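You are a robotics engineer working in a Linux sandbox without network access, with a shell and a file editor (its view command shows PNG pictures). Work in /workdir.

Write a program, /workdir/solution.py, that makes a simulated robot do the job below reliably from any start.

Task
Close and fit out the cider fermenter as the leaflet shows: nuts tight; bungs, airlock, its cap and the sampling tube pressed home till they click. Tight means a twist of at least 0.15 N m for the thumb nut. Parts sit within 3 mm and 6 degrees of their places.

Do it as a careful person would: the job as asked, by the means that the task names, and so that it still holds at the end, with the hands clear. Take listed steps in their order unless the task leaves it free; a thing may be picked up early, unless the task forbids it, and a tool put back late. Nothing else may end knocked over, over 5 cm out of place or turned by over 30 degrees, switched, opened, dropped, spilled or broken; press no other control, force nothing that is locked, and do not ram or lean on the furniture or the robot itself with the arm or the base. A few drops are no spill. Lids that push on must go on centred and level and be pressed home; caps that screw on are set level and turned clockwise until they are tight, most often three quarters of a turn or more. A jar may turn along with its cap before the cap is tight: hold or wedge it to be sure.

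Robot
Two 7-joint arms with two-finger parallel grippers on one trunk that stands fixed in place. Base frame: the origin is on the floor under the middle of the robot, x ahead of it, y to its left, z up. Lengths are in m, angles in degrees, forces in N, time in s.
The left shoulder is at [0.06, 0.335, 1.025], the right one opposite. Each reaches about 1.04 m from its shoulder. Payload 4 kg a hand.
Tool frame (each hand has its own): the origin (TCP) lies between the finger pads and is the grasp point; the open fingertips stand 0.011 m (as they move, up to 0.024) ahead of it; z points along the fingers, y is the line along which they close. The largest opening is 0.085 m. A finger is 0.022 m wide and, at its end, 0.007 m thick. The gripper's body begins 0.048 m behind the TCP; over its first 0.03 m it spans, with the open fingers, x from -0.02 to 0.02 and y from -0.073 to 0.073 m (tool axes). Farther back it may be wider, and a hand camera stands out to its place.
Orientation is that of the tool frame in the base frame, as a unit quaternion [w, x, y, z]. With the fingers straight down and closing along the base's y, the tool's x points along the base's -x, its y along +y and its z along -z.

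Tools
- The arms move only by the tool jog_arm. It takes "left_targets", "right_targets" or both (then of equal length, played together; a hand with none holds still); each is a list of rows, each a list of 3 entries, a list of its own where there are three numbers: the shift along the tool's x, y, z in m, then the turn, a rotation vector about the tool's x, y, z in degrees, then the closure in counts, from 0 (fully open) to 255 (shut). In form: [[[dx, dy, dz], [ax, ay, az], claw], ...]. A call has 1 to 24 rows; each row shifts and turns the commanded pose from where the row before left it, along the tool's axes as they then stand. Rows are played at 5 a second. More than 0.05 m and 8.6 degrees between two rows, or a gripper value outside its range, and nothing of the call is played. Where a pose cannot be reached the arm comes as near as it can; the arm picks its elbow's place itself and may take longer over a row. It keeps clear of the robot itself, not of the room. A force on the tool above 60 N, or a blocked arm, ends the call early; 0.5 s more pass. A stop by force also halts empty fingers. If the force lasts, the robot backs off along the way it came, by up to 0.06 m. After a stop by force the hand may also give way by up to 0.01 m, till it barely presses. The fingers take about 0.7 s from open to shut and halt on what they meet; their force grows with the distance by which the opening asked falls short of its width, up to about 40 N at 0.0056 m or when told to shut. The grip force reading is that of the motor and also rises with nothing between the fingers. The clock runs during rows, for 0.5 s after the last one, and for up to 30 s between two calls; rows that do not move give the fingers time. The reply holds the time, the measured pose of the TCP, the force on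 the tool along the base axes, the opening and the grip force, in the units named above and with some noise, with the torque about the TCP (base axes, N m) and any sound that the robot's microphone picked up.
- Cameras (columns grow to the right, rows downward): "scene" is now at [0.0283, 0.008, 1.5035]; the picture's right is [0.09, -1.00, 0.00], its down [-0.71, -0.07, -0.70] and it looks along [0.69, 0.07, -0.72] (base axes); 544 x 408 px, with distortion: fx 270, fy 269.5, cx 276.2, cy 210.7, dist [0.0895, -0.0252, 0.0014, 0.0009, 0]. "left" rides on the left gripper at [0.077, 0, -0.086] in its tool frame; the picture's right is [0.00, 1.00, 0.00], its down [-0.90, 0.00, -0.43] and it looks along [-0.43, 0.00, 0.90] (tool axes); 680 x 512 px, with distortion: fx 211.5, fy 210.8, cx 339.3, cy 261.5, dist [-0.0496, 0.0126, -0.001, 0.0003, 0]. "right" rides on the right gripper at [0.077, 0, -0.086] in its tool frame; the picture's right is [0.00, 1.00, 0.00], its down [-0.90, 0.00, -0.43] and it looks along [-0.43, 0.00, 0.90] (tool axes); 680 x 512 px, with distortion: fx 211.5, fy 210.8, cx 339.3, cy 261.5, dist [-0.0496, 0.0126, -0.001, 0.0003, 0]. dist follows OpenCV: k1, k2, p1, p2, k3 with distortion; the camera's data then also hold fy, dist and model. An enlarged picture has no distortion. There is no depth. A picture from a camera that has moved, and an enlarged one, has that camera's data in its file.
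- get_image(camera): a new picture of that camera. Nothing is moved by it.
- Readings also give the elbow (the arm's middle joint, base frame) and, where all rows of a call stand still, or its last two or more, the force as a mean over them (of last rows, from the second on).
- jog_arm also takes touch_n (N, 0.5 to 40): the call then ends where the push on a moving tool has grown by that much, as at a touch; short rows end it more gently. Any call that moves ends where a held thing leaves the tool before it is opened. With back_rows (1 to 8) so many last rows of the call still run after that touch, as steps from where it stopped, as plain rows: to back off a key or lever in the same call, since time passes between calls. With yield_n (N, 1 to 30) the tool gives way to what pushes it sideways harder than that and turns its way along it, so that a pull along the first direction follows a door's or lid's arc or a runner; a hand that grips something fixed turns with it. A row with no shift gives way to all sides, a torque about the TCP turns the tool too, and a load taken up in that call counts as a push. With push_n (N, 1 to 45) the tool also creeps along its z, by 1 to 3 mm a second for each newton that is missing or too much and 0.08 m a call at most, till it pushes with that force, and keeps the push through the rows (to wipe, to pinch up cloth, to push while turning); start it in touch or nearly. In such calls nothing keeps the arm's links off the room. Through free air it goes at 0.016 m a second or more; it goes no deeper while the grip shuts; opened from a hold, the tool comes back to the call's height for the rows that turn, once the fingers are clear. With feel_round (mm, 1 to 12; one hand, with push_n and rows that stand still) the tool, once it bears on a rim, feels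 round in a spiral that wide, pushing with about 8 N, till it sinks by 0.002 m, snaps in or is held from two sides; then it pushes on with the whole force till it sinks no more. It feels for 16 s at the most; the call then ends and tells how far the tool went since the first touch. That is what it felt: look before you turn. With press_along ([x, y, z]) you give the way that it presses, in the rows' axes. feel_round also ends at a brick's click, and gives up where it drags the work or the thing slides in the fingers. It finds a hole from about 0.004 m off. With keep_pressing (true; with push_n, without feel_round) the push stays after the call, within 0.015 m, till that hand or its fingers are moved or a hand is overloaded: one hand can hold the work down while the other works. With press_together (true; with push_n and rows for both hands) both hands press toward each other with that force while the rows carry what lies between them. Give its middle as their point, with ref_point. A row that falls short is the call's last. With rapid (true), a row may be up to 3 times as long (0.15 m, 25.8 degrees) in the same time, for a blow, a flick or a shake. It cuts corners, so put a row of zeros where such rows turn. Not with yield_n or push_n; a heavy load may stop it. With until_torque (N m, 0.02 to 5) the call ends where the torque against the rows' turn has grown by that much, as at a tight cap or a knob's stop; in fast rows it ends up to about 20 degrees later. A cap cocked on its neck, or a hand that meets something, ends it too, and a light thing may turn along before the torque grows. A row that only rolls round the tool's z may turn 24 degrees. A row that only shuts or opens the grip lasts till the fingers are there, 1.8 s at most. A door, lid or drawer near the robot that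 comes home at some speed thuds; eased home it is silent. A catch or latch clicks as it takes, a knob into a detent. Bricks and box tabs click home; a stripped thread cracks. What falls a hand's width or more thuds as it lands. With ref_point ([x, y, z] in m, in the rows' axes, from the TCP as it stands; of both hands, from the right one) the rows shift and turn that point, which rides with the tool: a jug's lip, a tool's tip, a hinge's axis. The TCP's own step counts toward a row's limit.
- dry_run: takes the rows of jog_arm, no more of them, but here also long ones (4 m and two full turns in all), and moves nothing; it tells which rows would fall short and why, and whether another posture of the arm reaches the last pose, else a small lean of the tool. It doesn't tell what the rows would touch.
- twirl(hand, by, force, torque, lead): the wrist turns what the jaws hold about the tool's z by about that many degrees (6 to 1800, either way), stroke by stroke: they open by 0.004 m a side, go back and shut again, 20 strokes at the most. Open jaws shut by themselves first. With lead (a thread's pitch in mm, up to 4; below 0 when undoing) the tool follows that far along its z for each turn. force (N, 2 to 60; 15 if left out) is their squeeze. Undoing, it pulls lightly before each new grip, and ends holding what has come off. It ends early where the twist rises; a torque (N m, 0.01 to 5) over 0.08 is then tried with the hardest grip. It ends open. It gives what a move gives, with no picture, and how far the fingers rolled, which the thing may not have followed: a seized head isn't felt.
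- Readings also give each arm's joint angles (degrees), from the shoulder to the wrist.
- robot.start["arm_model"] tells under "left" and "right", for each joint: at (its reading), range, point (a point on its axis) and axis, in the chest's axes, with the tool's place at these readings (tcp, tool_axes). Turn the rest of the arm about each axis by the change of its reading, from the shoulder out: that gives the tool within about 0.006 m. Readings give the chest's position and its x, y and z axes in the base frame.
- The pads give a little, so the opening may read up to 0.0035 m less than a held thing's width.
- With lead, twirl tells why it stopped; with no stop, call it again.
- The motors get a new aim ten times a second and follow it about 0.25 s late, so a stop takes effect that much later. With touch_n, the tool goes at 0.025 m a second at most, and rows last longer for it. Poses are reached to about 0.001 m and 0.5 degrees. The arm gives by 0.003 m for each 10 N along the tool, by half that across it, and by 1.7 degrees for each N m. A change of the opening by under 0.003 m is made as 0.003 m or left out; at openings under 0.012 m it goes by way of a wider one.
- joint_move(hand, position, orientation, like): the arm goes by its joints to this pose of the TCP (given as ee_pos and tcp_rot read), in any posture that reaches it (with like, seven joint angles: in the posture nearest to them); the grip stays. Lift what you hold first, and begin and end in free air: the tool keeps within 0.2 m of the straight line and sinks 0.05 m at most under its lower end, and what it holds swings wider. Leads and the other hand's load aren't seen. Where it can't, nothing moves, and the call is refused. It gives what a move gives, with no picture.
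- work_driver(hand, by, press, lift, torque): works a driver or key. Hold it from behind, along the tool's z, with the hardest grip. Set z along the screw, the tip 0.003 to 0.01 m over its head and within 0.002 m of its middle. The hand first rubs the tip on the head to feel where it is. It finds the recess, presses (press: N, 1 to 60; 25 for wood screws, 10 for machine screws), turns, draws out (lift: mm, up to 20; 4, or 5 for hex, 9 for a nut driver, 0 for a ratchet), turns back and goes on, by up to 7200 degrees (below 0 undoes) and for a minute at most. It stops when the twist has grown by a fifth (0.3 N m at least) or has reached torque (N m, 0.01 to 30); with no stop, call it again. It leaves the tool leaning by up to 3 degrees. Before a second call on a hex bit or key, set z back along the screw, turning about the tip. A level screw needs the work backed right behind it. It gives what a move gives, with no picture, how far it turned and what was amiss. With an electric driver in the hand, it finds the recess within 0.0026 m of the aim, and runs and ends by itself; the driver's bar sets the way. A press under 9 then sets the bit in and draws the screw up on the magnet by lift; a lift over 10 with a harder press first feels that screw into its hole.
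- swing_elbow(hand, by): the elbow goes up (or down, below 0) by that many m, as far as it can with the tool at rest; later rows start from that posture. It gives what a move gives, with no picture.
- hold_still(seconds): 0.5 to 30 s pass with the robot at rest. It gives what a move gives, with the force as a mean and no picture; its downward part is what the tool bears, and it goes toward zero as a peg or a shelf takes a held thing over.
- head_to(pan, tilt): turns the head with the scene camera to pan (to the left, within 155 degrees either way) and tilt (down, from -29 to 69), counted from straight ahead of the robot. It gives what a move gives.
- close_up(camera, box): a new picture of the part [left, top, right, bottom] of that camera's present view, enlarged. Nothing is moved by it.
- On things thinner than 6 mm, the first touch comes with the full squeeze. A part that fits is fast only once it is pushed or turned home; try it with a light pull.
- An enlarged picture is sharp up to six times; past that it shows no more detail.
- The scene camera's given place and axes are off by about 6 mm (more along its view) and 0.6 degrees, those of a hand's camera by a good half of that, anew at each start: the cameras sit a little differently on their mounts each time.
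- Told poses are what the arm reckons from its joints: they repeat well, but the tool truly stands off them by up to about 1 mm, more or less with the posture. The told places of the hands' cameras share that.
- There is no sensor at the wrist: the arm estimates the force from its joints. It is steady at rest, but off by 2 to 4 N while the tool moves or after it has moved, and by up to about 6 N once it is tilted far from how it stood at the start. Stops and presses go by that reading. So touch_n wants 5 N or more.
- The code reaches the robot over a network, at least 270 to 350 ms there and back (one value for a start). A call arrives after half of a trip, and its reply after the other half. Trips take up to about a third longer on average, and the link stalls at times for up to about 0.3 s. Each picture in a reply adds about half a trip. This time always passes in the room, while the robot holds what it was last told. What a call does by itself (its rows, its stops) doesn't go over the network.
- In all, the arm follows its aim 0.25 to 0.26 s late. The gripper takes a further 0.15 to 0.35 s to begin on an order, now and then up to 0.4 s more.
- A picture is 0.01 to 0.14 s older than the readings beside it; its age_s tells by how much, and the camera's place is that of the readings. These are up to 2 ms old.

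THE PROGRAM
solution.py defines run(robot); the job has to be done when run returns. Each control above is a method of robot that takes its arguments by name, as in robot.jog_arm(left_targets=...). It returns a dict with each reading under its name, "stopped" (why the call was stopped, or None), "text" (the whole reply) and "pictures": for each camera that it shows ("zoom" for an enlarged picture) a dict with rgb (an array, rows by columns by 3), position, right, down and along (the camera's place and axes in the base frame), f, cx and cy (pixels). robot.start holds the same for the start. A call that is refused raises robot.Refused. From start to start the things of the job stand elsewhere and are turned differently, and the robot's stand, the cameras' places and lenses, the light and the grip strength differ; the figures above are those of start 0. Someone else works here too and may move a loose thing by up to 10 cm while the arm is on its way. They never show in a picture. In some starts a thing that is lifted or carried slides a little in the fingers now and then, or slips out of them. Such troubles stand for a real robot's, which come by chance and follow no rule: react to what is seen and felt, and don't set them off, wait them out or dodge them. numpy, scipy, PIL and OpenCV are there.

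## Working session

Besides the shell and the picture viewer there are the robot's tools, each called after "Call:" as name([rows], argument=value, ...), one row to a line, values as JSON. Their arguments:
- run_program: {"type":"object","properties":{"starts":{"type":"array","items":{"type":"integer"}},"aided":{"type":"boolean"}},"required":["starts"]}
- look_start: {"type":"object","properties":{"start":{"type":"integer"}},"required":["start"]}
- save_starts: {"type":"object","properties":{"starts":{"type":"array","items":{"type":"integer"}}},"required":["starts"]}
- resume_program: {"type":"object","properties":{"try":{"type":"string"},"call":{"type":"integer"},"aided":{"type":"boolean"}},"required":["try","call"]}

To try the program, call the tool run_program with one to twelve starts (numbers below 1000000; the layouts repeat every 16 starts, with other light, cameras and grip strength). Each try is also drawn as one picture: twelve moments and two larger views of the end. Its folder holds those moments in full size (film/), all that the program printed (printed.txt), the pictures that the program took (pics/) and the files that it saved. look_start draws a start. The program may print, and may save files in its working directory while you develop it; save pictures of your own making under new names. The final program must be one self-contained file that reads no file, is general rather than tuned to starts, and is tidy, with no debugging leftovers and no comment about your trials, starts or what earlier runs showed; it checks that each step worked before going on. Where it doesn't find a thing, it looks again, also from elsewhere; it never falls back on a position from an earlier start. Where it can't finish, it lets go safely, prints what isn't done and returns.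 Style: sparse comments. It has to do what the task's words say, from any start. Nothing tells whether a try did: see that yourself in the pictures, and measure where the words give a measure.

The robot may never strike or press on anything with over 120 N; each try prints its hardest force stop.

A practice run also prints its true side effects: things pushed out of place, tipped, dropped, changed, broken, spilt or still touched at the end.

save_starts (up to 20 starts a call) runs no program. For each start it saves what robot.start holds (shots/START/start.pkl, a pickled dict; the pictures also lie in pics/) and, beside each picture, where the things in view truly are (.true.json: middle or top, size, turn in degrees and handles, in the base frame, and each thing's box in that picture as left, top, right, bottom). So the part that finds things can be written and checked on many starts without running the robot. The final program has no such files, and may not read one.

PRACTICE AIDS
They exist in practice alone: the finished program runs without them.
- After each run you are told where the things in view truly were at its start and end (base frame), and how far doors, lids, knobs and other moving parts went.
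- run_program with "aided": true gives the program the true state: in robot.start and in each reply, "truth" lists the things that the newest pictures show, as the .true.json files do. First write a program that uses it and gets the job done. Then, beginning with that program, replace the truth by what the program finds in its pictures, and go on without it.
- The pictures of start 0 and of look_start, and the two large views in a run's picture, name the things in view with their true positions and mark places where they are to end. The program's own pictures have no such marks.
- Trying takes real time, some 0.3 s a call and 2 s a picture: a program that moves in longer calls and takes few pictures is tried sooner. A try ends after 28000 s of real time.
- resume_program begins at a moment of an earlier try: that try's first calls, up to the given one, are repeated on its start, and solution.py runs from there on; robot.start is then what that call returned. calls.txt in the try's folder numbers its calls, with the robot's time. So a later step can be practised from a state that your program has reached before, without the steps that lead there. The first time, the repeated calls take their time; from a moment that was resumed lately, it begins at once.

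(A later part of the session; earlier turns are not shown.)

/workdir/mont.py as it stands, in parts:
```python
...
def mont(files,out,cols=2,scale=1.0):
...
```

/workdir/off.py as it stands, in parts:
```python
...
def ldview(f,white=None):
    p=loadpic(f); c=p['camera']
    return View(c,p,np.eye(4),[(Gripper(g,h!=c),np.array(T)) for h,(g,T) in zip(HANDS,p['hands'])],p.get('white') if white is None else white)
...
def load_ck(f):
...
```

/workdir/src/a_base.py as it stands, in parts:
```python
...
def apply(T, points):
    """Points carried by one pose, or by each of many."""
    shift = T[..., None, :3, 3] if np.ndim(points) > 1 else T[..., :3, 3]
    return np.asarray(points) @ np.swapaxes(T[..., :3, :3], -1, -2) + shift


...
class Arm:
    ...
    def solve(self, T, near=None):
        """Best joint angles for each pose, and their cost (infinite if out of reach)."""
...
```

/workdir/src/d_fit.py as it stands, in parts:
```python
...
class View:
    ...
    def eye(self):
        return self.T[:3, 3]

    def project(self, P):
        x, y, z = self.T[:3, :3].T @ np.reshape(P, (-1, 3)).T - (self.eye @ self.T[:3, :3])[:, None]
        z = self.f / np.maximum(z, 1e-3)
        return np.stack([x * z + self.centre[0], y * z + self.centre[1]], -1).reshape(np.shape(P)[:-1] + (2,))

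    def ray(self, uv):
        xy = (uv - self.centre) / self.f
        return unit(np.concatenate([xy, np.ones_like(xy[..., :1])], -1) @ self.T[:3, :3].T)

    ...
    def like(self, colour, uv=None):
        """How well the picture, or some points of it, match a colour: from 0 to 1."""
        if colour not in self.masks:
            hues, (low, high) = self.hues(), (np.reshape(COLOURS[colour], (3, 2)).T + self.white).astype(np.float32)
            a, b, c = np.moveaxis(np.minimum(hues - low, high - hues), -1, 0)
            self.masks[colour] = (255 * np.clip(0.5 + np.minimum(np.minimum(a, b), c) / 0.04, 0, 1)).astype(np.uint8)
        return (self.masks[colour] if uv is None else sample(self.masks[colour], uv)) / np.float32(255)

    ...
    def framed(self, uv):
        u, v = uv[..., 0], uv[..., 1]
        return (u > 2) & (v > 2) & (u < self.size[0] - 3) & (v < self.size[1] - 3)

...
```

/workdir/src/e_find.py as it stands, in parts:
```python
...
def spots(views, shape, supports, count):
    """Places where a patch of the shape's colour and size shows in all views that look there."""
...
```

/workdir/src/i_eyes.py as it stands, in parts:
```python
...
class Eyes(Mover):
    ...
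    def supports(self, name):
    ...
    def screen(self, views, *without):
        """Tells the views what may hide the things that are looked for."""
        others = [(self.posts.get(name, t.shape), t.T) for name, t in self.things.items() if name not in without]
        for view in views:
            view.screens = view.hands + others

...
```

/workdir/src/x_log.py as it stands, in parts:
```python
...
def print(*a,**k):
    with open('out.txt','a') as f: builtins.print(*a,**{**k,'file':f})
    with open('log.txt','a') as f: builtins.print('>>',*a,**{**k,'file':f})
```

```bash
cd /workdir && cat src/x_log.py src/x_dev.py src/x_t4.py; cat off.py; cat dev.py; cat mont.py crop.py; ls runs; mkdir -p bak/src5 && cp src/*.py bak/src5/
```

```text
import json, os, time
np.set_printoptions(precision=4, suppress=True, linewidth=200)
_call=Rig.call
def _logged(self,name,**kw):
    n=self.__dict__['ncall']=self.__dict__.get('ncall',0)+1
    try: r=_call(self,name,**kw)
    except Refusal as e:
        self.ncall-=1
        open('log.txt','a').write(f'REFUSED {name} {e}\n'); raise
    with open('log.txt','a') as f:
        h=kw.get('hand') or ('left' if 'left_targets' in kw else 'right' if 'right_targets' in kw else None)
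        o={k:(np.round(v,3).tolist() if not isinstance(v,(str,bool)) else v) for k,v in kw.items() if not k.endswith('_targets') and k not in('hand','orientation')}
        s=f'#{n} {name} {h or ""} {o}'
        if h and 'time' in r:
            s+=f" rows={len(kw.get(h+'_targets',[]))} t={r['time']} p={r[h+'_ee_pos']} q={np.round(r[h+'_joint angles']).astype(int).tolist()} F={r[h+'_wrist_force']} M={r[h+'_wrist_torque']} gap={r[h+'_finger_gap']} gf={r[h+'_grip_force']}"
            s+=' | '+' ; '.join(l for l in r['text'].split('\n') if not l.startswith(('left_','right_','time','chest','head pan','left joints','right joints','truth')))
        f.write(s+'\n')
    if 'truth' in r: self.truth=r['truth']
    return r
Rig.call=_logged
def save_view(name,v):
    cv2.imwrite(name+'.png',v.rgb[:,:,::-1])
    json.dump(dict(position=v.eye.tolist(),right=v.T[:3,0].tolist(),down=v.T[:3,1].tolist(),along=v.T[:3,2].tolist(),f=v.f,cx=v.centre[0],cy=v.centre[1],camera=v.camera,
       hands=[[float(2*(s.centres[0,1]-s.halves[0,1])),T.tolist()] for s,T in v.hands],white=None if v.white is None else list(map(float,v.white))),open(name+'.json','w'))

_pic=Rig.picture
def _saved(self,*a,**k):
    v=_pic(self,*a,**k)
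    if v is not None:
        json.dump(dict(position=v.eye.tolist(),right=v.T[:3,0].tolist(),down=v.T[:3,1].tolist(),along=v.T[:3,2].tolist(),f=v.f,cx=v.centre[0],cy=v.centre[1],camera=v.camera,
          hands=[[float(2*(s.centres[0,1]-s.halves[0,1])),T.tolist()] for s,T in v.hands],white=None if v.white is None else list(map(float,v.white))),open(f'p{self.ncall:04d}.json','w'))
        cv2.imwrite(f'p{self.ncall:04d}.png',v.rgb[:,:,::-1],[cv2.IMWRITE_PNG_COMPRESSION,1]); v.n=self.ncall
    return v
Rig.picture=_saved
_try=Eyes.try_pose
def _tried(self,name,T,views,*a,**k):
    f=_try(self,name,T,views,*a,**k)
    if f and getattr(self,'table_done',True) and len(views)<6: open('log.txt','a').write(f'   try {name} {[v.n for v in views]} at {apply(f.T,f.shape.middle).round(4)} tilt {angle(f.T[:3,2],UP):.0f} share {f.share:.2f} col {f.colour:.2f} merit {f.merit:.2f}\n')
    return f
Eyes.try_pose=_tried

import builtins
def print(*a,**k):
    with open('out.txt','a') as f: builtins.print(*a,**{**k,'file':f})
    with open('log.txt','a') as f: builtins.print('>>',*a,**{**k,'file':f})
import pickle
def _note(self,tag,place,fit,off,views,unsure):
    if place: print(f"  p{[v.n for v in views]} place {np.round(place.shares,2)} sh {np.round(norm(np.array(place.shifts))*1000,1).tolist()} part {np.round(fit.shares,2)} off {np.round(off[:3,3]*1000,1)} {np.round(np.degrees(rotvec(off[:3,:3])),1)} u{unsure*1000:.2f}")
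    names=['jar',*self.fitted]; jar=self.things['jar'].T
    for v in views:
        n=f"p{v.n:04d}"
        im=v.rgb[:,:,::-1].copy()
        keep=v.screens; v.screens=keep+[(fit.shape,fit.T)]
        v.screens=v.hands+[(fit.shape,fit.T)]
        for u in outline(v,place.shape,place.T,400)[1] if place else (): cv2.circle(im,(int(u[0]*16),int(u[1]*16)),12,(255,255,0),-1,cv2.LINE_AA,4)
        v.screens=keep
        for u in outline(v,fit.shape,fit.T,250)[1]: cv2.circle(im,(int(u[0]*16),int(u[1]*16)),12,(255,0,255),-1,cv2.LINE_AA,4)
        cv2.imwrite(n+'_o.jpg',im)
Job.note=_note
def _oops(self,e):
    import traceback
    print('      at',' < '.join(f'{f.name}:{f.lineno}' for f in traceback.extract_tb(e.__traceback__)[:0:-1]),type(e).__name__,'call',self.ncall); self.troubles=getattr(self,'troubles',0)+1
    checkpoint(self,'trouble')
Job.oops=_oops
def _wrap(cls,n,show):
    f=getattr(cls,n)
    def w(self,*a,**k):
        r=f(self,*a,**k); print('  ',n,a[0] if a else '',show(self,a,r),'#',self.ncall); return r
    setattr(cls,n,w)
_plan=lambda s,a,r: f"c{r[0]:.1f} {r[1]} tilt {angle(r[2][:3,2],-UP):.0f} w{r[3]*1000:.0f} {'HO'*r[5]}" if len(r)>1 else 'none'
_wrap(Hands,'choose',_plan); _wrap(Hands,'choose_any',_plan); _wrap(Hands,'put_down',lambda s,a,r:''); _wrap(Hands,'pass_over',lambda s,a,r:s.gap(r))
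_wrap(Hands,'seize',lambda s,a,r:(a[1].name,s.gap(a[0]))); _wrap(Eyes,'find',lambda s,a,r:s.things[a[0]].middle); _wrap(Placer,'thumb',lambda s,a,r:s.clicked)
def _err(s,n):
    tn={'lid':'fermenter lid','first nut':'thumb nut','second nut':'thumb nut','bell':'airlock bell'}.get(n,n)
    c=[t for t in getattr(s,'truth',[]) if t['name']==tn]
    if not c or n not in s.things: return 'no truth'
    t=min(c,key=lambda t:norm(s.things[n].middle-t['centre'])); return f"err {((s.things[n].middle-t['centre'])*1000).round(1)} tilt {angle(s.things[n].T[:3,2],UP):.0f}/{t['tilt']}"
_wrap(Eyes,'locate',lambda s,a,r:f"{s.things[a[0]].middle.round(3)} m{r.merit:.2f} {_err(s,a[0])}")
_wrap(Placer,'is_home',lambda s,a,r:f"{r} {_err(s,a[0])}")
def checkpoint(g,tag):
    d={k:v for k,v in g.__dict__.items() if k not in('robot','shapes','posts','fittings','arms','things','held')}
    d['things']={n:t.T for n,t in g.things.items()}; d['held']={h:t and (t.name,t.T) for h,t in g.held.items()}
    d['start0']=g.start0
    json.dump(dict(t=g.state['time'],**{h:list(g.state[h+'_ee_pos']) for h in HANDS}),open(f'ck_{g.ncall}.txt','w'))
    d['state']={k:v for k,v in d['state'].items() if k!='pictures'}
    pickle.dump(d,open(f'ck_{g.ncall}.pkl','wb')); print(f'== checkpoint {tag}: call {g.ncall} t={g.state["time"]} cpu={time.process_time():.0f}',flush=True)
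def restore(robot):
    if robot.start['time']==0:
        g=Job(robot); g.start0=robot.start; return g,False
    import glob
    best,least=None,1e9
    for f in sorted(glob.glob('/workdir/runs/*/ck_*.pkl'),key=os.path.getmtime,reverse=True):
        m=f[:-3]+'txt'
        k=json.load(open(m)) if os.path.exists(m) else None
        if k and all(norm(np.array(k[h])-robot.start[h+'_ee_pos'])<0.006 for h in HANDS) and abs(k['t']-robot.start['time'])<8:
            e=sum(norm(np.array(k[h])-robot.start[h+'_ee_pos']) for h in HANDS)*1000+abs(k['t']-robot.start['time'])
            if e<least: best,least=f,e
    builtins.print(best,least,robot.start['time'],[robot.start[h+'_ee_pos'] for h in HANDS])
    d=pickle.load(open(best,'rb')); now=robot.start
    class R: start=d['start0']
    g=Job(R); g.robot=robot; th,he=d.pop('things'),d.pop('held'); g.__dict__.update(d); g.state=now
    g.doubts=d.get('doubts',[])
    if 'aims' not in d: g.aims={h:g.tool(h) for h in HANDS}
    g.things={n:Thing(n,g.shapes[n],T) for n,T in th.items()}; g.held={h:t and Thing(t[0],g.shapes[t[0]],t[1]) for h,t in he.items()}
    print('resumed',best,now['time'],d['state']['time'])
    return g,True
def show_truth(g,*names):
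    r=g.call('get_image',camera='scene')
    for t in r.get('truth',[]):
        if any(n in t['name'] for n in names): print('   truth',t['name'],t['centre'],t.get('yaw'),t.get('tilt'))

def tail(r): return ' ; '.join(l for l in r['text'].split('\n') if not l.startswith(('left_','right_','time','chest','head pan','left joints','right joints','truth')))
def run(robot):
    g,res=restore(robot)
    try: main(g,res)
    except Exception:
        checkpoint(g,'crash'); import traceback; builtins.print(''.join(traceback.format_exc().splitlines(True)[3:]).replace('  File "solution.py", ','').translate({94:None,126:None}))
def main(g,res):
    g.doubts=[]
    try:
        if not res or 'lid board' not in g.things: g.persist(g.survey); checkpoint(g,'survey')
        for name in g.fittings:
            if name in g.fitted: continue
            if name==NUTS[0] and not g.holder(): g.share_out_nuts()
            g.persist(g.install,name)
            checkpoint(g,name)
            if name==UNTIL: return
        g.review()
    except Trouble as e: print('GIVING UP',e)
    g.wind_up()
    builtins.print('fitted',len(g.fitted),'troubles',getattr(g,'troubles',0),g.doubts,'t',g.state['time'],'cpu',round(time.process_time()))
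UNTIL=None
import glob,json,pickle,sys,time
for f in sorted(glob.glob('/workdir/src/[a-m]_*.py')): exec(compile(open(f).read(),f,'exec'))
exec(open('/workdir/dev.py').read())
np.set_printoptions(precision=4,suppress=True,linewidth=200)
RUNS={s%16:f'runs/00{7 if s<40 else 8}_start{s}/' for s in range(32,48)}; RUNS[16]='runs/008_start53/'
NM={'cider fermenter':'jar','fermenter lid':'lid','airlock bell':'bell'}
def ldview(f,white=None):
    p=loadpic(f); c=p['camera']
    return View(c,p,np.eye(4),[(Gripper(g,h!=c),np.array(T)) for h,(g,T) in zip(HANDS,p['hands'])],p.get('white') if white is None else white)
class Mock:
    class Refused(Exception): pass
    def __init__(s,n): s.start=pickle.load(open(f'/workdir/shots/{n%16}/start.pkl','rb'))
def truth(s): return json.load(open(f'/workdir/sv/s{5 if s==16 else s}_truth.json'))
def survey(s):
    d=RUNS[s]; st=pickle.load(open(d+'state.pkl','rb'))
    g=Hands(Mock(5 if s==16 else s)); g.things['jar']=Thing('jar',g.shapes['jar'],st['jar2']); g.table=st['jar2'][2,3]
    V=[ldview(d+f'v{k:02d}') for k in range(st['first'],st['n'])]
    for v in V:
        v.T=v.T@inv(st['mounts'][v.camera])@st['mounts2'][v.camera]; v.white=st['whites2'][v.camera]
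    return g,V
def against(s,name,T,shape):
    tn={v:k for k,v in NM.items()}.get(name,name); tn='thumb nut' if name in NUTS else tn
    c=[t for t in truth(s) if t['name']==tn]
    if not c: return 'no truth'
    mid=apply(T,shape.middle); t=min(c,key=lambda t:norm(mid-t['centre']))
    e=(mid-t['centre'])*1000; tilt=angle(T[:3,2],UP)
    bad=norm(e)>4 or abs(tilt-t['tilt'])>10
    return f"err {e.round(1)} tilt {tilt:.0f}/{t['tilt']}"+('' if shape.round else f" yaw {azimuth(T[:3,0]):.0f}/{t['yaw']}")+('  <<<<<<<<' if bad else '')
def known(s,g):
    for n,T in pickle.load(open(f'/tmp/th{s}.pkl','rb')).items(): g.things[n]=Thing(n,g.shapes[n],T)

def load_ck(f):
    d=pickle.load(open(f,'rb'))
    class R:
        start=d['start0']
        class Refused(Exception): pass
    g=Job(R); th,he=d.pop('things'),d.pop('held'); g.__dict__.update(d)
    g.things={n:Thing(n,g.shapes[n],T) for n,T in th.items()}; g.held={h:t and Thing(t[0],g.shapes[t[0]],t[1]) for h,t in he.items()}
    return g
import json,glob,pickle,sys,time
import numpy as np,cv2
from mont import mont
def loadpic(f):
    f=f[:-4] if f.endswith('.png') else f
    d={k:(np.array(v) if isinstance(v,list) and k!='hands' else v) for k,v in json.load(open(f+'.json')).items()}
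    d['rgb']=cv2.imread(f+'.png')[:,:,::-1].copy()
    return d
def backp(d,uv,z):
    uv=np.atleast_2d(uv).astype(float)
    r=(uv[:,:1]-d['cx'])/d['f']*d['right']+(uv[:,1:]-d['cy'])/d['f']*d['down']+d['along']
    return d['position']+r*((z-d['position'][2])/r[:,2:])
def draw(view,items,scale=1.0,count=400):
    im=cv2.resize(view.rgb[:,:,::-1],None,fx=scale,fy=scale,interpolation=cv2.INTER_CUBIC)
    for it in items:
        shape,T=it[:2]
        P,uv,n,l=outline(view,shape,T,count)
        for u,v in (uv+0.5)*scale-0.5: cv2.circle(im,(int(u*16),int(v*16)),10,it[2] if len(it)>2 else (255,0,255),-1,cv2.LINE_AA,4)
    return im
def shapefit(build,par,sets,free,iters=4,reach=(1.0,0.7,0.5,0.4)):
    """sets: list of [T,views]; refines free entries of par"""
    for it in range(iters):
        sh=build(par); H=np.eye(len(free))/1.0**2; g=np.zeros(len(free))
        vs=[build({**par,k:par[k]+0.02}) for k in free]
        for S in sets:
            T,views=S[:2]
            f=Fit(sh,T,views,S[2] if len(S)>2 else doubt(0.01,5),reaches=(reach[it],)*2,count=300,slack=2).keep(); S[0]=T=f.T
            Hs=np.zeros((len(free)+6+3*len(views),)*2); gs=np.zeros(len(Hs)); n=len(free)
            Hs[n:n+6,n:n+6]=S[2] if len(S)>2 else doubt(0.01,5)
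            for k,(v,Tv) in enumerate(zip(views,f.poses)):
                T0=v.T; v.T=Tv
                eye=apply(inv(T),v.eye); sp=max(sh.radius*6/300,2.5*v.pixel(T[:3,3]))
                raw=lambda s:np.vstack([p.edges(eye,sp)[0] for p in s.pieces])
                p0=raw(sh); P,J,off,w=f.measure(v,reach[it]/1000,300)
                if len(P):
                    from scipy.spatial import cKDTree
                    sp=max(sh.radius*6/300,2.5*v.pixel(apply(T,sh.middle))); p0=raw(sh)
                    idx=cKDTree(apply(T,p0)).query(P)[1]
                    rows=np.zeros((len(P),len(Hs)))
                    for j,s in enumerate(vs):
                        p1=raw(s)
                        if len(p1)==len(p0): rows[:,j]=np.sum(J*((p1-p0)[idx]@T[:3,:3].T),1)/0.02
                    rows[:,n:n+6]=np.hstack([J,np.cross(P-apply(T,sh.middle),J)]); rows[:,n+6+3*k:n+9+3*k]=-J
                    Hs+=rows.T@(rows*w[:,None]); gs+=rows.T@(off*w)
                Hs[n+6+3*k:n+9+3*k,n+6+3*k:n+9+3*k]+=np.eye(3)/(2*Fit.SLACK[v.camera])**2
                v.T=T0
            K=Hs[:n,n:]@np.linalg.inv(Hs[n:,n:]); H+=Hs[:n,:n]-K@Hs[n:,:n]; g+=gs[:n]-K@gs[n:]
        d=np.linalg.solve(H,g)
        for k,x in zip(free,d): par[k]+=x
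    sd=np.sqrt(np.diag(np.linalg.inv(H)))
    print(' '.join(f'{k}={par[k]:.2f}({s:.2f})' for k,s in zip(free,sd)))
    return par
import sys,cv2,numpy as np
def mont(files,out,cols=2,scale=1.0):
    ims=[cv2.imread(f) if isinstance(f,str) else f for f in files]
    if scale!=1: ims=[cv2.resize(i,None,fx=scale,fy=scale,interpolation=cv2.INTER_CUBIC if scale>1 else cv2.INTER_AREA) for i in ims]
    h=max(i.shape[0] for i in ims);w=max(i.shape[1] for i in ims)
    rows=(len(ims)+cols-1)//cols
    M=np.zeros((rows*h,cols*w,3),np.uint8)
    for k,i in enumerate(ims):
        y,x=k//cols*h,k%cols*w
        M[y:y+i.shape[0],x:x+i.shape[1]]=i
        if isinstance(files[k],str): cv2.putText(M,files[k].split('/')[-1][:-4],(x+3,y+14),0,0.45,(0,255,255),1)
    cv2.imwrite(out,M)
if __name__=='__main__':
    mont(sys.argv[4:],sys.argv[1],int(sys.argv[2]),float(sys.argv[3]))
import sys,cv2,numpy as np
# crop.py out cols scale file:x:y:half ...
out,cols,sc=sys.argv[1],int(sys.argv[2]),float(sys.argv[3]); T=[]
for a in sys.argv[4:]:
    f,x,y,h=a.split(':'); x,y,h=int(x),int(y),int(h); im=cv2.copyMakeBorder(cv2.imread(f),h,h,h,h,cv2.BORDER_CONSTANT)
    t=cv2.resize(im[y:y+2*h,x:x+2*h],None,fx=sc,fy=sc,interpolation=cv2.INTER_CUBIC); cv2.putText(t,f.split('/')[-1],(4,14),0,0.45,(0,255,255),1); T.append(t)
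while len(T)%cols: T.append(T[0]*0)
cv2.imwrite(out,np.vstack([np.hstack(T[k:k+cols]) for k in range(0,len(T),cols)]))
007_start32
007_start33
007_start34
007_start35
007_start36
007_start37
007_start38
007_start39
008_start40
008_start41
008_start42
008_start43
008_start44
008_start45
008_start46
008_start47
008_start53
009_start0
009_start10
011_start0
018_start0
021_start0
024_start0
025_start10
025_start11
025_start13
025_start14
025_start2
025_start4
025_start5
025_start7
026_start50
026_start51
026_start52
026_start55
026_start59
026_start61
026_start62
026_start69
```

```bash
cd /workdir && grep -n "" runs/026_start52/out.txt | sed -n 1,140p | cut -c1-200; ls runs/026_start52 | grep -v _o | grep png | tr '\n' ' '
```

```text
1:== checkpoint survey: call 48 t=110.1 cpu=46
2:   locate seal ring [ 0.808 -0.425  0.753] m0.62 err [-1.  -0.  -1.2] tilt 9/9 # 52
3:   choose seal ring c2.4 right tilt 15 w11  # 52
4:   seize right ('seal ring', 0.0108) # 60
5:seal ring right 0.0108 lean 17 165.5
6:  p[67, 69] place [0.63 0.62] sh [0.3, 0.4] part [0.81 0.76] off [3.4 0.8 1.7] [-1.1  0.2  0. ] u0.15
7:  p[71, 72] place [0.69 0.59] sh [0.2, 0.3] part [0.79 0.78] off [ 0.1 -0.1 -0.4] [ 0.   0.1 -0. ] u0.14
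8:  p[75, 76] place [0.68 0.61] sh [0.3, 0.3] part [0.8  0.71] off [-0.3  0.1 -0.1] [ 0.2  0.  -0. ] u0.14
9:   entered seal ring [0.3 2.7 0.1]
10:   inspect seal ring [79, 80] [0.72 0.87] [1.36 1.88] [ 0.3 -0.5  0.2]
11:   is_home seal ring True err [ 0.1 -1.  -0.8] tilt 0/0 # 80
12:== checkpoint seal ring: call 80 t=188.2 cpu=50
13:   locate lid [0.752 0.336 0.772] m0.84 err [0.5 0.2 1.1] tilt 0/0 # 84
14:   choose lid c0.7 left tilt 8 w30  # 84
15:   seize left ('lid', 0.0293) # 91
16:lid left 0.0293 lean 8 215.5
17:  p[99, 101] place [0.   0.65] sh [0.0, 0.7] part [0.74 0.72] off [-0.3  0.1 -0.4] [-0.2  0.1 -0.4] u0.15
18:  p[103, 104] place [0.   0.69] sh [0.0, 0.6] part [0.75 0.71] off [ 0.2 -0.  -0.3] [-0.  -0.1 -0.1] u0.13
19:  p[107, 108] place [0.5  0.81] sh [0.3, 0.6] part [0.73 0.71] off [ 0.1 -0.3  0.3] [-0.1  0.1  0. ] u0.13
20:   entered lid [0.6 0.3 0.1]
21:   inspect lid [111, 112] [0.8  0.72] [1.89 1.96] [0.6 0.3 0.1]
22:   is_home lid True err [-0.9 -0.8  0.8] tilt 0/0 # 112
23:== checkpoint lid: call 112 t=249.7 cpu=56
24:   choose first nut c0.2 left tilt 5 w27  # 112
25:   choose second nut c1.9 left tilt 20 w27  # 112
26:   choose first nut c1.7 left tilt 20 w27  # 112
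27:   choose second nut c0.2 right tilt 5 w27  # 112
28:   locate first nut [0.69  0.159 0.749] m0.51 err [ 0.5 -0.   0.4] tilt 1/0 # 117
29:   choose first nut c1.7 left tilt 20 w27  # 117
30:   seize left ('first nut', 0.0249) # 124
31:first nut left 0.0249 lean 19 282.0
32:Trouble: the left arm was stopped on its way: stopped (left hand): the held thing left the tool; the commanded pose is now the measured one.
33:      at travel:1248 < stand_off:1802 < bring:2084 < install:2328 Trouble call 128
34:== checkpoint trouble: call 128 t=289.8 cpu=59
35:   find first nut [0.761  0.2681 0.7577] # 135
36:   locate first nut [0.76  0.268 0.761] m0.56 err [ 0.3  0.2 -1. ] tilt 93/90 # 140
37:   choose first nut c4.3 left tilt 35 w27  # 140
38:Trouble: the fingers met something on their way to the first nut.
39:      at close_in:1831 < seize:1835 < w:2503 < take:1873 < fetch:1887 < install:2324 Trouble call 148
40:== checkpoint trouble: call 148 t=326.1 cpu=63
41:   locate first nut [0.762 0.262 0.762] m0.55 err [ 0.9 -1.  -0.5] tilt 92/90 # 155
42:   choose first nut c5.8 left tilt 35 w27  # 155
43:Trouble: the fingers met something on their way to the first nut.
44:      at close_in:1831 < seize:1835 < w:2503 < take:1873 < fetch:1887 < install:2324 Trouble call 163
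45:== checkpoint trouble: call 163 t=356.6 cpu=65
46:   locate first nut [0.763 0.262 0.761] m0.58 err [ 0.8  0.7 -1.2] tilt 91/90 # 170
47:   choose first nut c6.9 left tilt 45 w27  # 170
48:Trouble: the fingers met something on their way to the first nut.
49:      at close_in:1831 < seize:1835 < w:2503 < take:1873 < fetch:1887 < install:2324 Trouble call 180
50:== checkpoint trouble: call 180 t=386.4 cpu=67
51:   locate first nut [0.764 0.259 0.762] m0.59 err [ 0.8 -1.   0.3] tilt 91/90 # 185
52:   choose first nut c6.4 left tilt 35 w27  # 185
53:Trouble: the fingers missed the first nut.
54:      at seize:1840 < w:2503 < take:1873 < fetch:1887 < install:2324 Trouble call 195
55:== checkpoint trouble: call 195 t=419.6 cpu=69
56:   find first nut [0.8665 0.4649 0.7529] # 206
57:   find first nut [0.6873 0.4485 0.7519] # 215
58:Trouble: the first nut could not be made out.
59:      at locate:1691 < w:2503 < fetch:1884 < install:2324 Trouble call 220
60:== checkpoint trouble: call 220 t=465.9 cpu=75
61:GIVING UP it failed too often
film.png p0003.png p0004.png p0006.png p0008.png p0010.png p0012.png p0014.png p0016.png p0018.png p0020.png p0022.png p0024.png p0026.png p0028.png p0030.png p0032.png p0034.png p0036.png p0038.png p0040.png p0042.png p0044.png p0046.png p0048.png p0050.png p0052.png p0057.png p0067.png p0069.png p0071.png p0072.png p0075.png p0076.png p0079.png p0080.png p0082.png p0084.png p0088.png p0099.png p0101.png p0103.png p0104.png p0107.png p0108.png p0111.png p0112.png p0115.png p0117.png p0121.png p0133.png p0135.png p0137.png p0140.png p0145.png p0152.png p0155.png p0160.png p0167.png p0170.png p0175.png p0177.png p0183.png p0185.png p0190.png p0199.png p0202.png p0204.png p0206.png p0208.png p0211.png p0213.png p0215.png p0217.png p0220.png 
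```

```bash
cd /workdir && grep -n "" runs/026_start62/out.txt | tail -40 | cut -c1-200; grep -n "try thermo" runs/026_start62/log.txt | head -40
```

```text
143:  p[460, 462] place [0.58 0.6 ] sh [1.0, 0.8] part [0.77 0.74] off [-0.6 -0.7 -2.5] [-0.  -0.2  0.1] u0.17
144:  p[464, 465] place [0.58 0.59] sh [1.0, 0.9] part [0.76 0.76] off [-0.2  0.2  0.2] [-0.  -0.1 -0. ] u0.15
145:  p[468, 469] place [0.62 0.52] sh [0.5, 0.8] part [0.72 0.67] off [0.1 0.2 0.2] [0.3 0.3 0. ] u0.19
146:   entered bell [0.5 1.7 0.3]
147:   inspect bell [472, 473] [0.74 0.59] [1.62 1.67] [ 0.3 -0.   0.8]
148:   is_home bell True err [-0.6 -0.4  0.2] tilt 1/1 # 473
149:== checkpoint bell: call 473 t=1370.8 cpu=126
150:   locate airlock cap [ 0.595 -0.268  0.763] m0.83 err [-0.1 -0.3  1. ] tilt 0/0 # 478
151:   choose airlock cap c0.2 left tilt 20 w39  # 478
152:   seize left ('airlock cap', 0.0388) # 487
153:airlock cap left 0.0388 lean 20 1404.7
154:  p[494, 496] place [0.59 0.6 ] sh [0.5, 0.9] part [0.91 0.67] off [ 0.2 -0.7  0.6] [ 0.  -0.3 -0.1] u0.15
155:  p[498, 499] place [0.63 0.59] sh [0.6, 0.8] part [0.9 0.7] off [-0.3 -0.1  0.5] [0.  0.1 0. ] u0.14
156:  p[502, 503] place [0.6  0.69] sh [0.6, 1.2] part [0.91 0.71] off [ 0.   0.2 -0.3] [-0.  -0.1 -0. ] u0.14
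157:   entered airlock cap [0.2 2.  0.5]
158:   press 10 [-2.1  0.3 10.2] 0.1 6.0 
159:   press 15 [-1.5  0.2 15. ] 0.4 6.0 
160:   press 20 [-2.6  0.1 20.1] 1.6 6.0 heard: snap
161:   inspect airlock cap [510, 511] [0.88 0.81] [1.5 2. ] [0.2 0.7 0.6]
162:   is_home airlock cap True err [-1.1  0.1  1.2] tilt 1/0 # 511
163:== checkpoint airlock cap: call 511 t=1443.6 cpu=132
164:Trouble: the thermometer was not found.
165:      at find:1650 < w:2503 < locate:1674 < w:2503 < fetch:1884 < install:2324 Trouble call 574
166:== checkpoint trouble: call 574 t=1564.6 cpu=143
167:Trouble: the thermometer was not found.
168:      at find:1650 < w:2503 < locate:1674 < w:2503 < fetch:1884 < install:2324 Trouble call 638
169:== checkpoint trouble: call 638 t=1687.8 cpu=155
170:Trouble: the thermometer was not found.
171:      at find:1650 < w:2503 < locate:1674 < w:2503 < fetch:1884 < install:2324 Trouble call 702
172:== checkpoint trouble: call 702 t=1811.4 cpu=168
173:Trouble: the thermometer was not found.
174:      at find:1650 < w:2503 < locate:1674 < w:2503 < fetch:1884 < install:2324 Trouble call 766
175:== checkpoint trouble: call 766 t=1936.7 cpu=179
176:Trouble: the thermometer was not found.
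177:      at find:1650 < w:2503 < locate:1674 < w:2503 < fetch:1884 < install:2324 Trouble call 830
178:== checkpoint trouble: call 830 t=2061.5 cpu=191
179:Trouble: the thermometer was not found.
180:      at find:1650 < w:2503 < locate:1674 < w:2503 < fetch:1884 < install:2324 Trouble call 894
181:== checkpoint trouble: call 894 t=2186.5 cpu=203
182:GIVING UP it failed too often
```

```bash
cd /workdir && R=runs/026_start52; python3 mont.py /tmp/m.png 3 0.75 $R/p0133.png $R/p0135.png $R/p0137.png $R/p0140.png $R/p0199.png $R/p0202.png; R=runs/026_start62; ls $R | grep -v _o | grep png | tr '\n' ' ' | cut -c1-300;  python3 mont.py /tmp/m2.png 3 0.75 $R/p0018.png $R/p0020.png $R/p0022.png $R/p0024.png $R/p0026.png $R/p0028.png
```

```text
film.png p0005.png p0006.png p0008.png p0010.png p0012.png p0014.png p0016.png p0018.png p0020.png p0022.png p0024.png p0026.png p0028.png p0030.png p0032.png p0034.png p0036.png p0038.png p0041.png p0043.png p0045.png p0047.png p0049.png p0051.png p0053.png p0056.png p0061.png p0071.png p0074.png p
```

View /tmp/m.png

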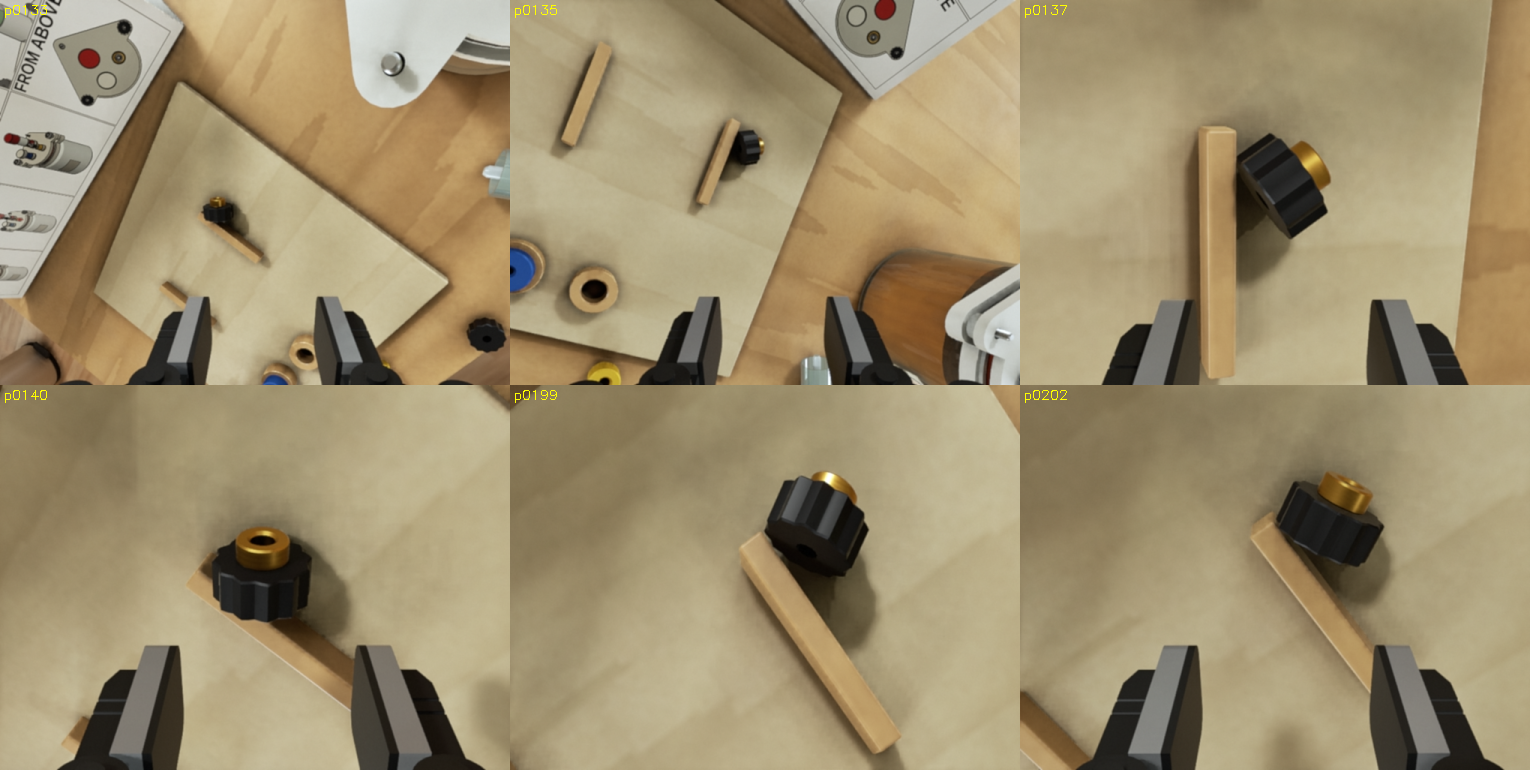

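View /tmp/m2.png

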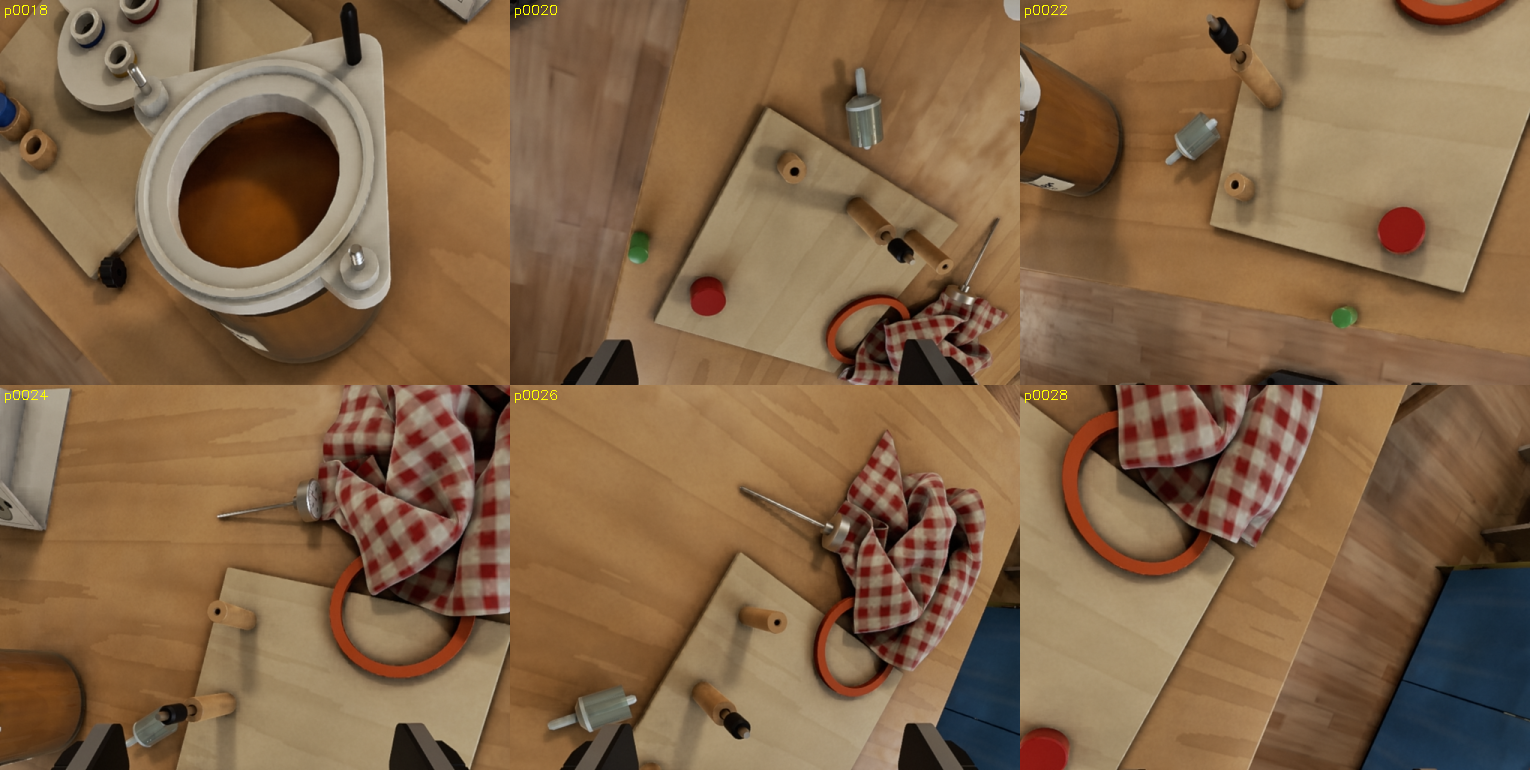

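```bash
cd /workdir && cat > /tmp/r1.py <<'E'
from off import *
R='runs/026_start52/'
g=load_ck(R+'ck_128.pkl'); B=g.things['lid board'].T
print(B)
# triangulate rail corners
def tri(obs):
    A=np.zeros((3,3));b=np.zeros(3)
    for n,uv in obs:
        v=ldview(R+n); d=v.ray(np.array(uv,float)); M=np.eye(3)-np.outer(d,d); A+=M;b+=M@v.eye
    return np.linalg.solve(A,b)
for n in ('p0133','p0135','p0137','p0140'):
    v=ldview(R+n); 
    for z in (0.022,):
        im=v.rgb[:,:,::-1].copy()
        # top-down map in the board frame
        xs=np.arange(-0.14,0.14,0.0004); X,Y=np.meshgrid(xs,-xs)
        P=apply(B,np.stack([X,Y,0*X+z],-1).reshape(-1,3)); uv=v.project(P).reshape(X.shape+(2,)).astype(np.float32)
        m=cv2.remap(im,uv[...,0],uv[...,1],cv2.INTER_CUBIC)
        for k in range(-14,15,2):
            p=int((k/100+0.14)/0.0004); cv2.line(m,(p,0),(p,8),(0,0,255),1); cv2.putText(m,str(k*10),(p-10,20),0,0.35,(0,0,255),1)
            p=int((0.14-k/100)/0.0004); cv2.line(m,(0,p),(8,p),(0,0,255),1); cv2.putText(m,str(k*10),(10,p+4),0,0.35,(0,0,255),1)
        cv2.imwrite(f'/tmp/{n}.png',m)
mont([f'/tmp/{n}.png' for n in ('p0133','p0135')],'/tmp/m.png',2)
E
OMP_NUM_THREADS=1 PYTHONPATH=. python3 /tmp/r1.py
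```

```text
Traceback (most recent call last):
  File "/tmp/r1.py", line 1, in <module>
    from off import *
  File "/workdir/off.py", line 2, in <module>
    for f in sorted(glob.glob('/workdir/src/[a-m]_*.py')): exec(compile(open(f).read(),f,'exec'))
                                                           ~~~~^^^^^^^^^^^^^^^^^^^^^^^^^^^^^^^^^^
  File "/workdir/src/a_base.py", line 7, in <module>
    import cv2
ModuleNotFoundError: No module named 'cv2'
```

View /tmp/m.png

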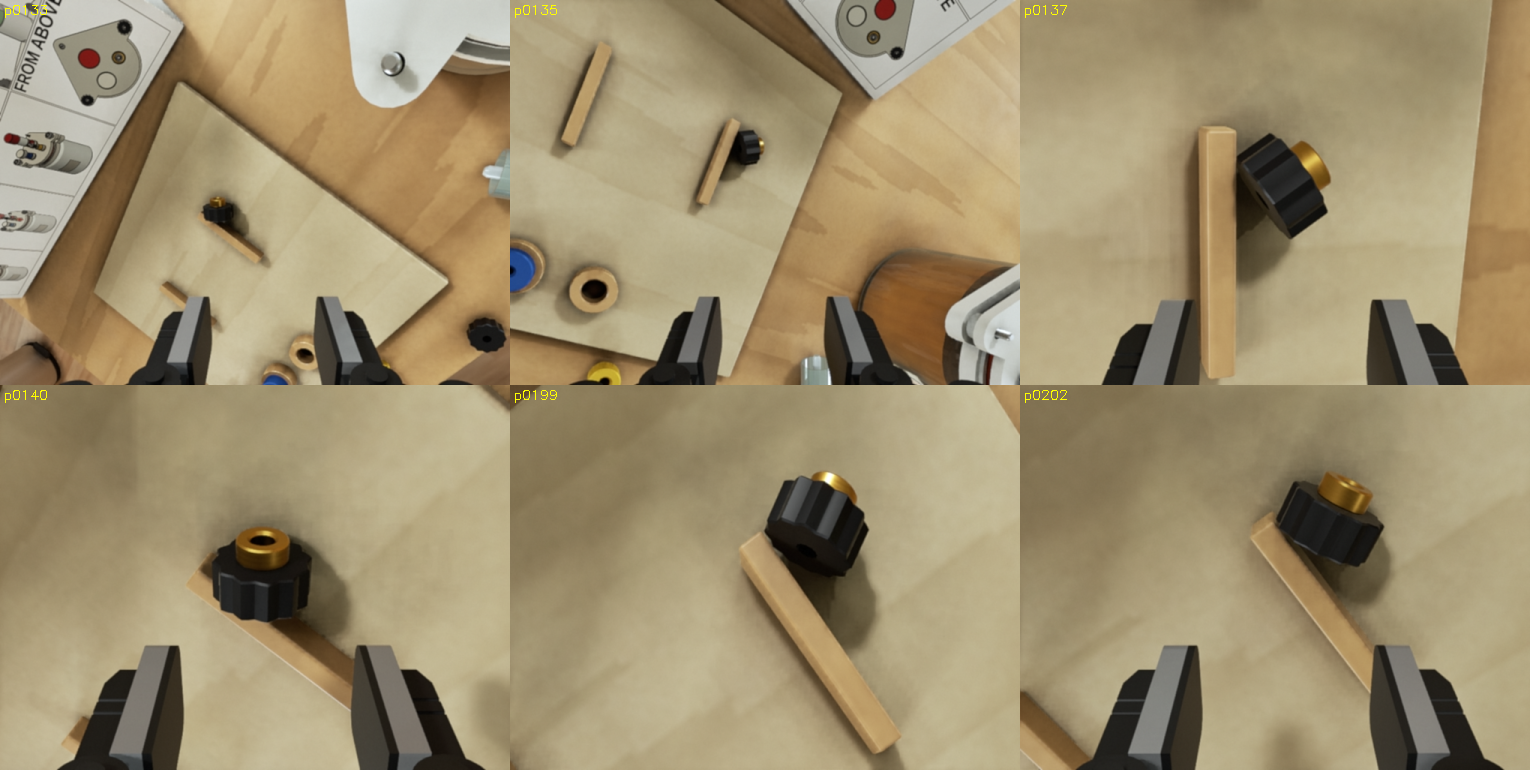

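```bash
cd /workdir && echo $PYTHONPATH; cat > py <<'E'
#!/bin/bash
cd /workdir; OMP_NUM_THREADS=1 PYTHONPATH=/workdir:$PYTHONPATH exec python3 "$@"
E
chmod +x py; ./py /tmp/r1.py
```

```text
[[ 0.0098  1.     -0.0003  0.7085]
 [-1.      0.0098 -0.0011  0.3355]
 [-0.0011  0.0003  1.      0.7389]
 [ 0.      0.      0.      1.    ]]
```

View /tmp/m.png

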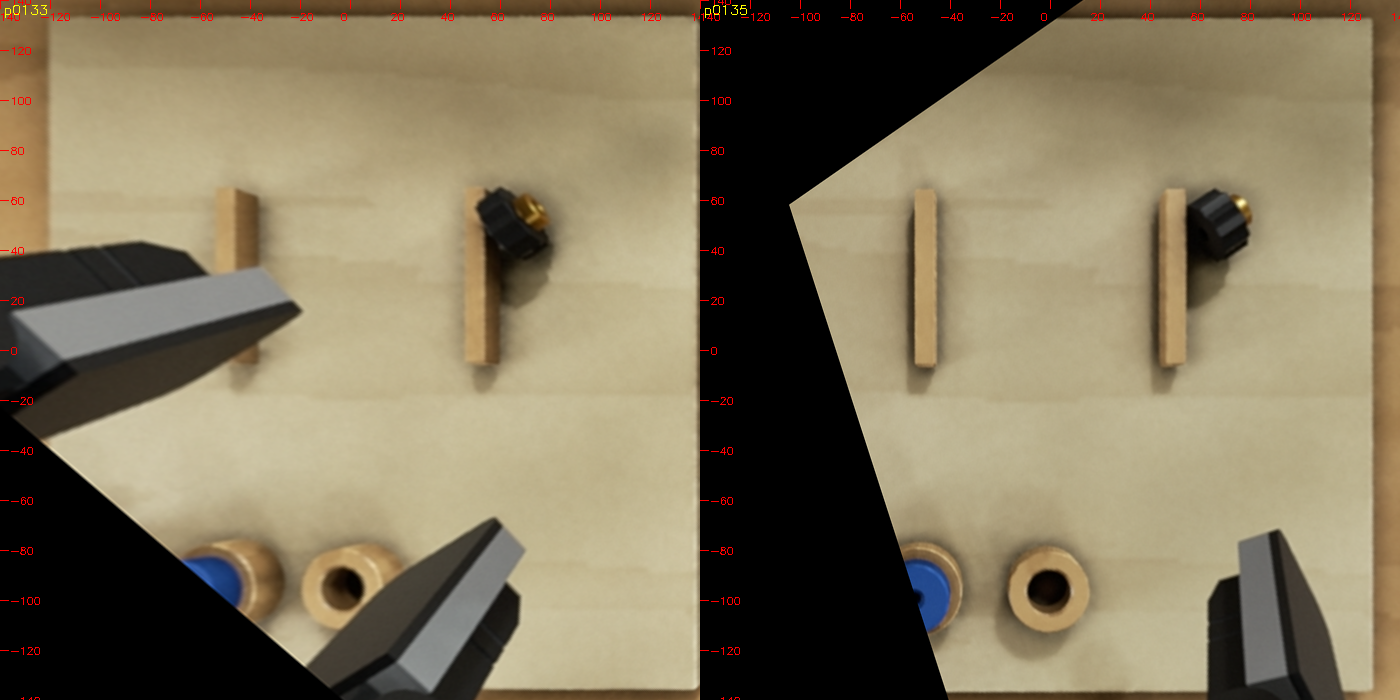

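```bash
cd /workdir && cat >> off.py <<'E'
def views_of(R,a,b):
    out=[]
    for f in sorted(glob.glob(R+'p????.png')):
        n=int(f[-8:-4])
        if a<=n<=b: v=ldview(f); v.n=n; out.append(v)
    return out
def cks(R): return sorted(int(f.split('_')[-1][:-4]) for f in glob.glob(R+'ck_*.pkl'))
E
cat > /tmp/r2.py <<'E'
from off import *
R='runs/026_start62/'
print(cks(R))
g=load_ck(R+'ck_511.pkl'); V=views_of(R,512,545); print([v.n for v in V])
sh=g.shapes['thermometer']; g.screen(V)
S=spots(V,sh,g.supports('thermometer'),20)
for s in S: print(s)
tr=np.array([0.928,-0.136,0.751])
ims=[]
for v in V:
    uv=v.project(tr[None])[0]
    if v.framed(uv):
        x,y=uv.astype(int); im=cv2.copyMakeBorder(v.rgb[:,:,::-1],150,150,150,150,0)[y:y+300,x:x+300]; m=cv2.copyMakeBorder((v.like('pale')*255).astype(np.uint8),150,150,150,150,0)[y:y+300,x:x+300]
        ims+= [im,cv2.cvtColor(m,cv2.COLOR_GRAY2BGR)]
mont(ims[:12],'/tmp/m.png',4,1.2)
E
./py /tmp/r2.py
```

```text
[51, 85, 119, 158, 206, 253, 292, 359, 399, 439, 473, 511, 574, 638, 702, 766, 830, 894]
[513, 515, 517, 519, 521, 523, 525, 527, 530, 532, 534, 536, 538, 540, 542, 544]
[ 0.981  -0.678   0.8535]
[ 0.954  -0.681   0.8455]
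[ 0.942  -0.36    0.7495]
[ 0.906  -0.24    0.7495]
[ 0.876  -0.282   0.7495]
[ 1.038  -0.306   0.7495]
[ 1.032  -0.213   0.7495]
[ 0.855  -0.288   0.8055]
[ 0.849  -0.234   0.7675]
[ 0.909  -0.321   0.8055]
[ 0.876  -0.318   0.7575]
[ 0.873  -0.246   0.8055]
[ 0.897  -0.279   0.7495]
[ 0.975  -0.348   0.7575]
[ 0.975  -0.264   0.8055]
[ 0.987  -0.327   0.8055]
[0.51   0.141  0.8055]
[0.525  0.084  0.8455]
[0.489  0.216  0.7575]
[ 0.93   -0.276   0.7575]
```

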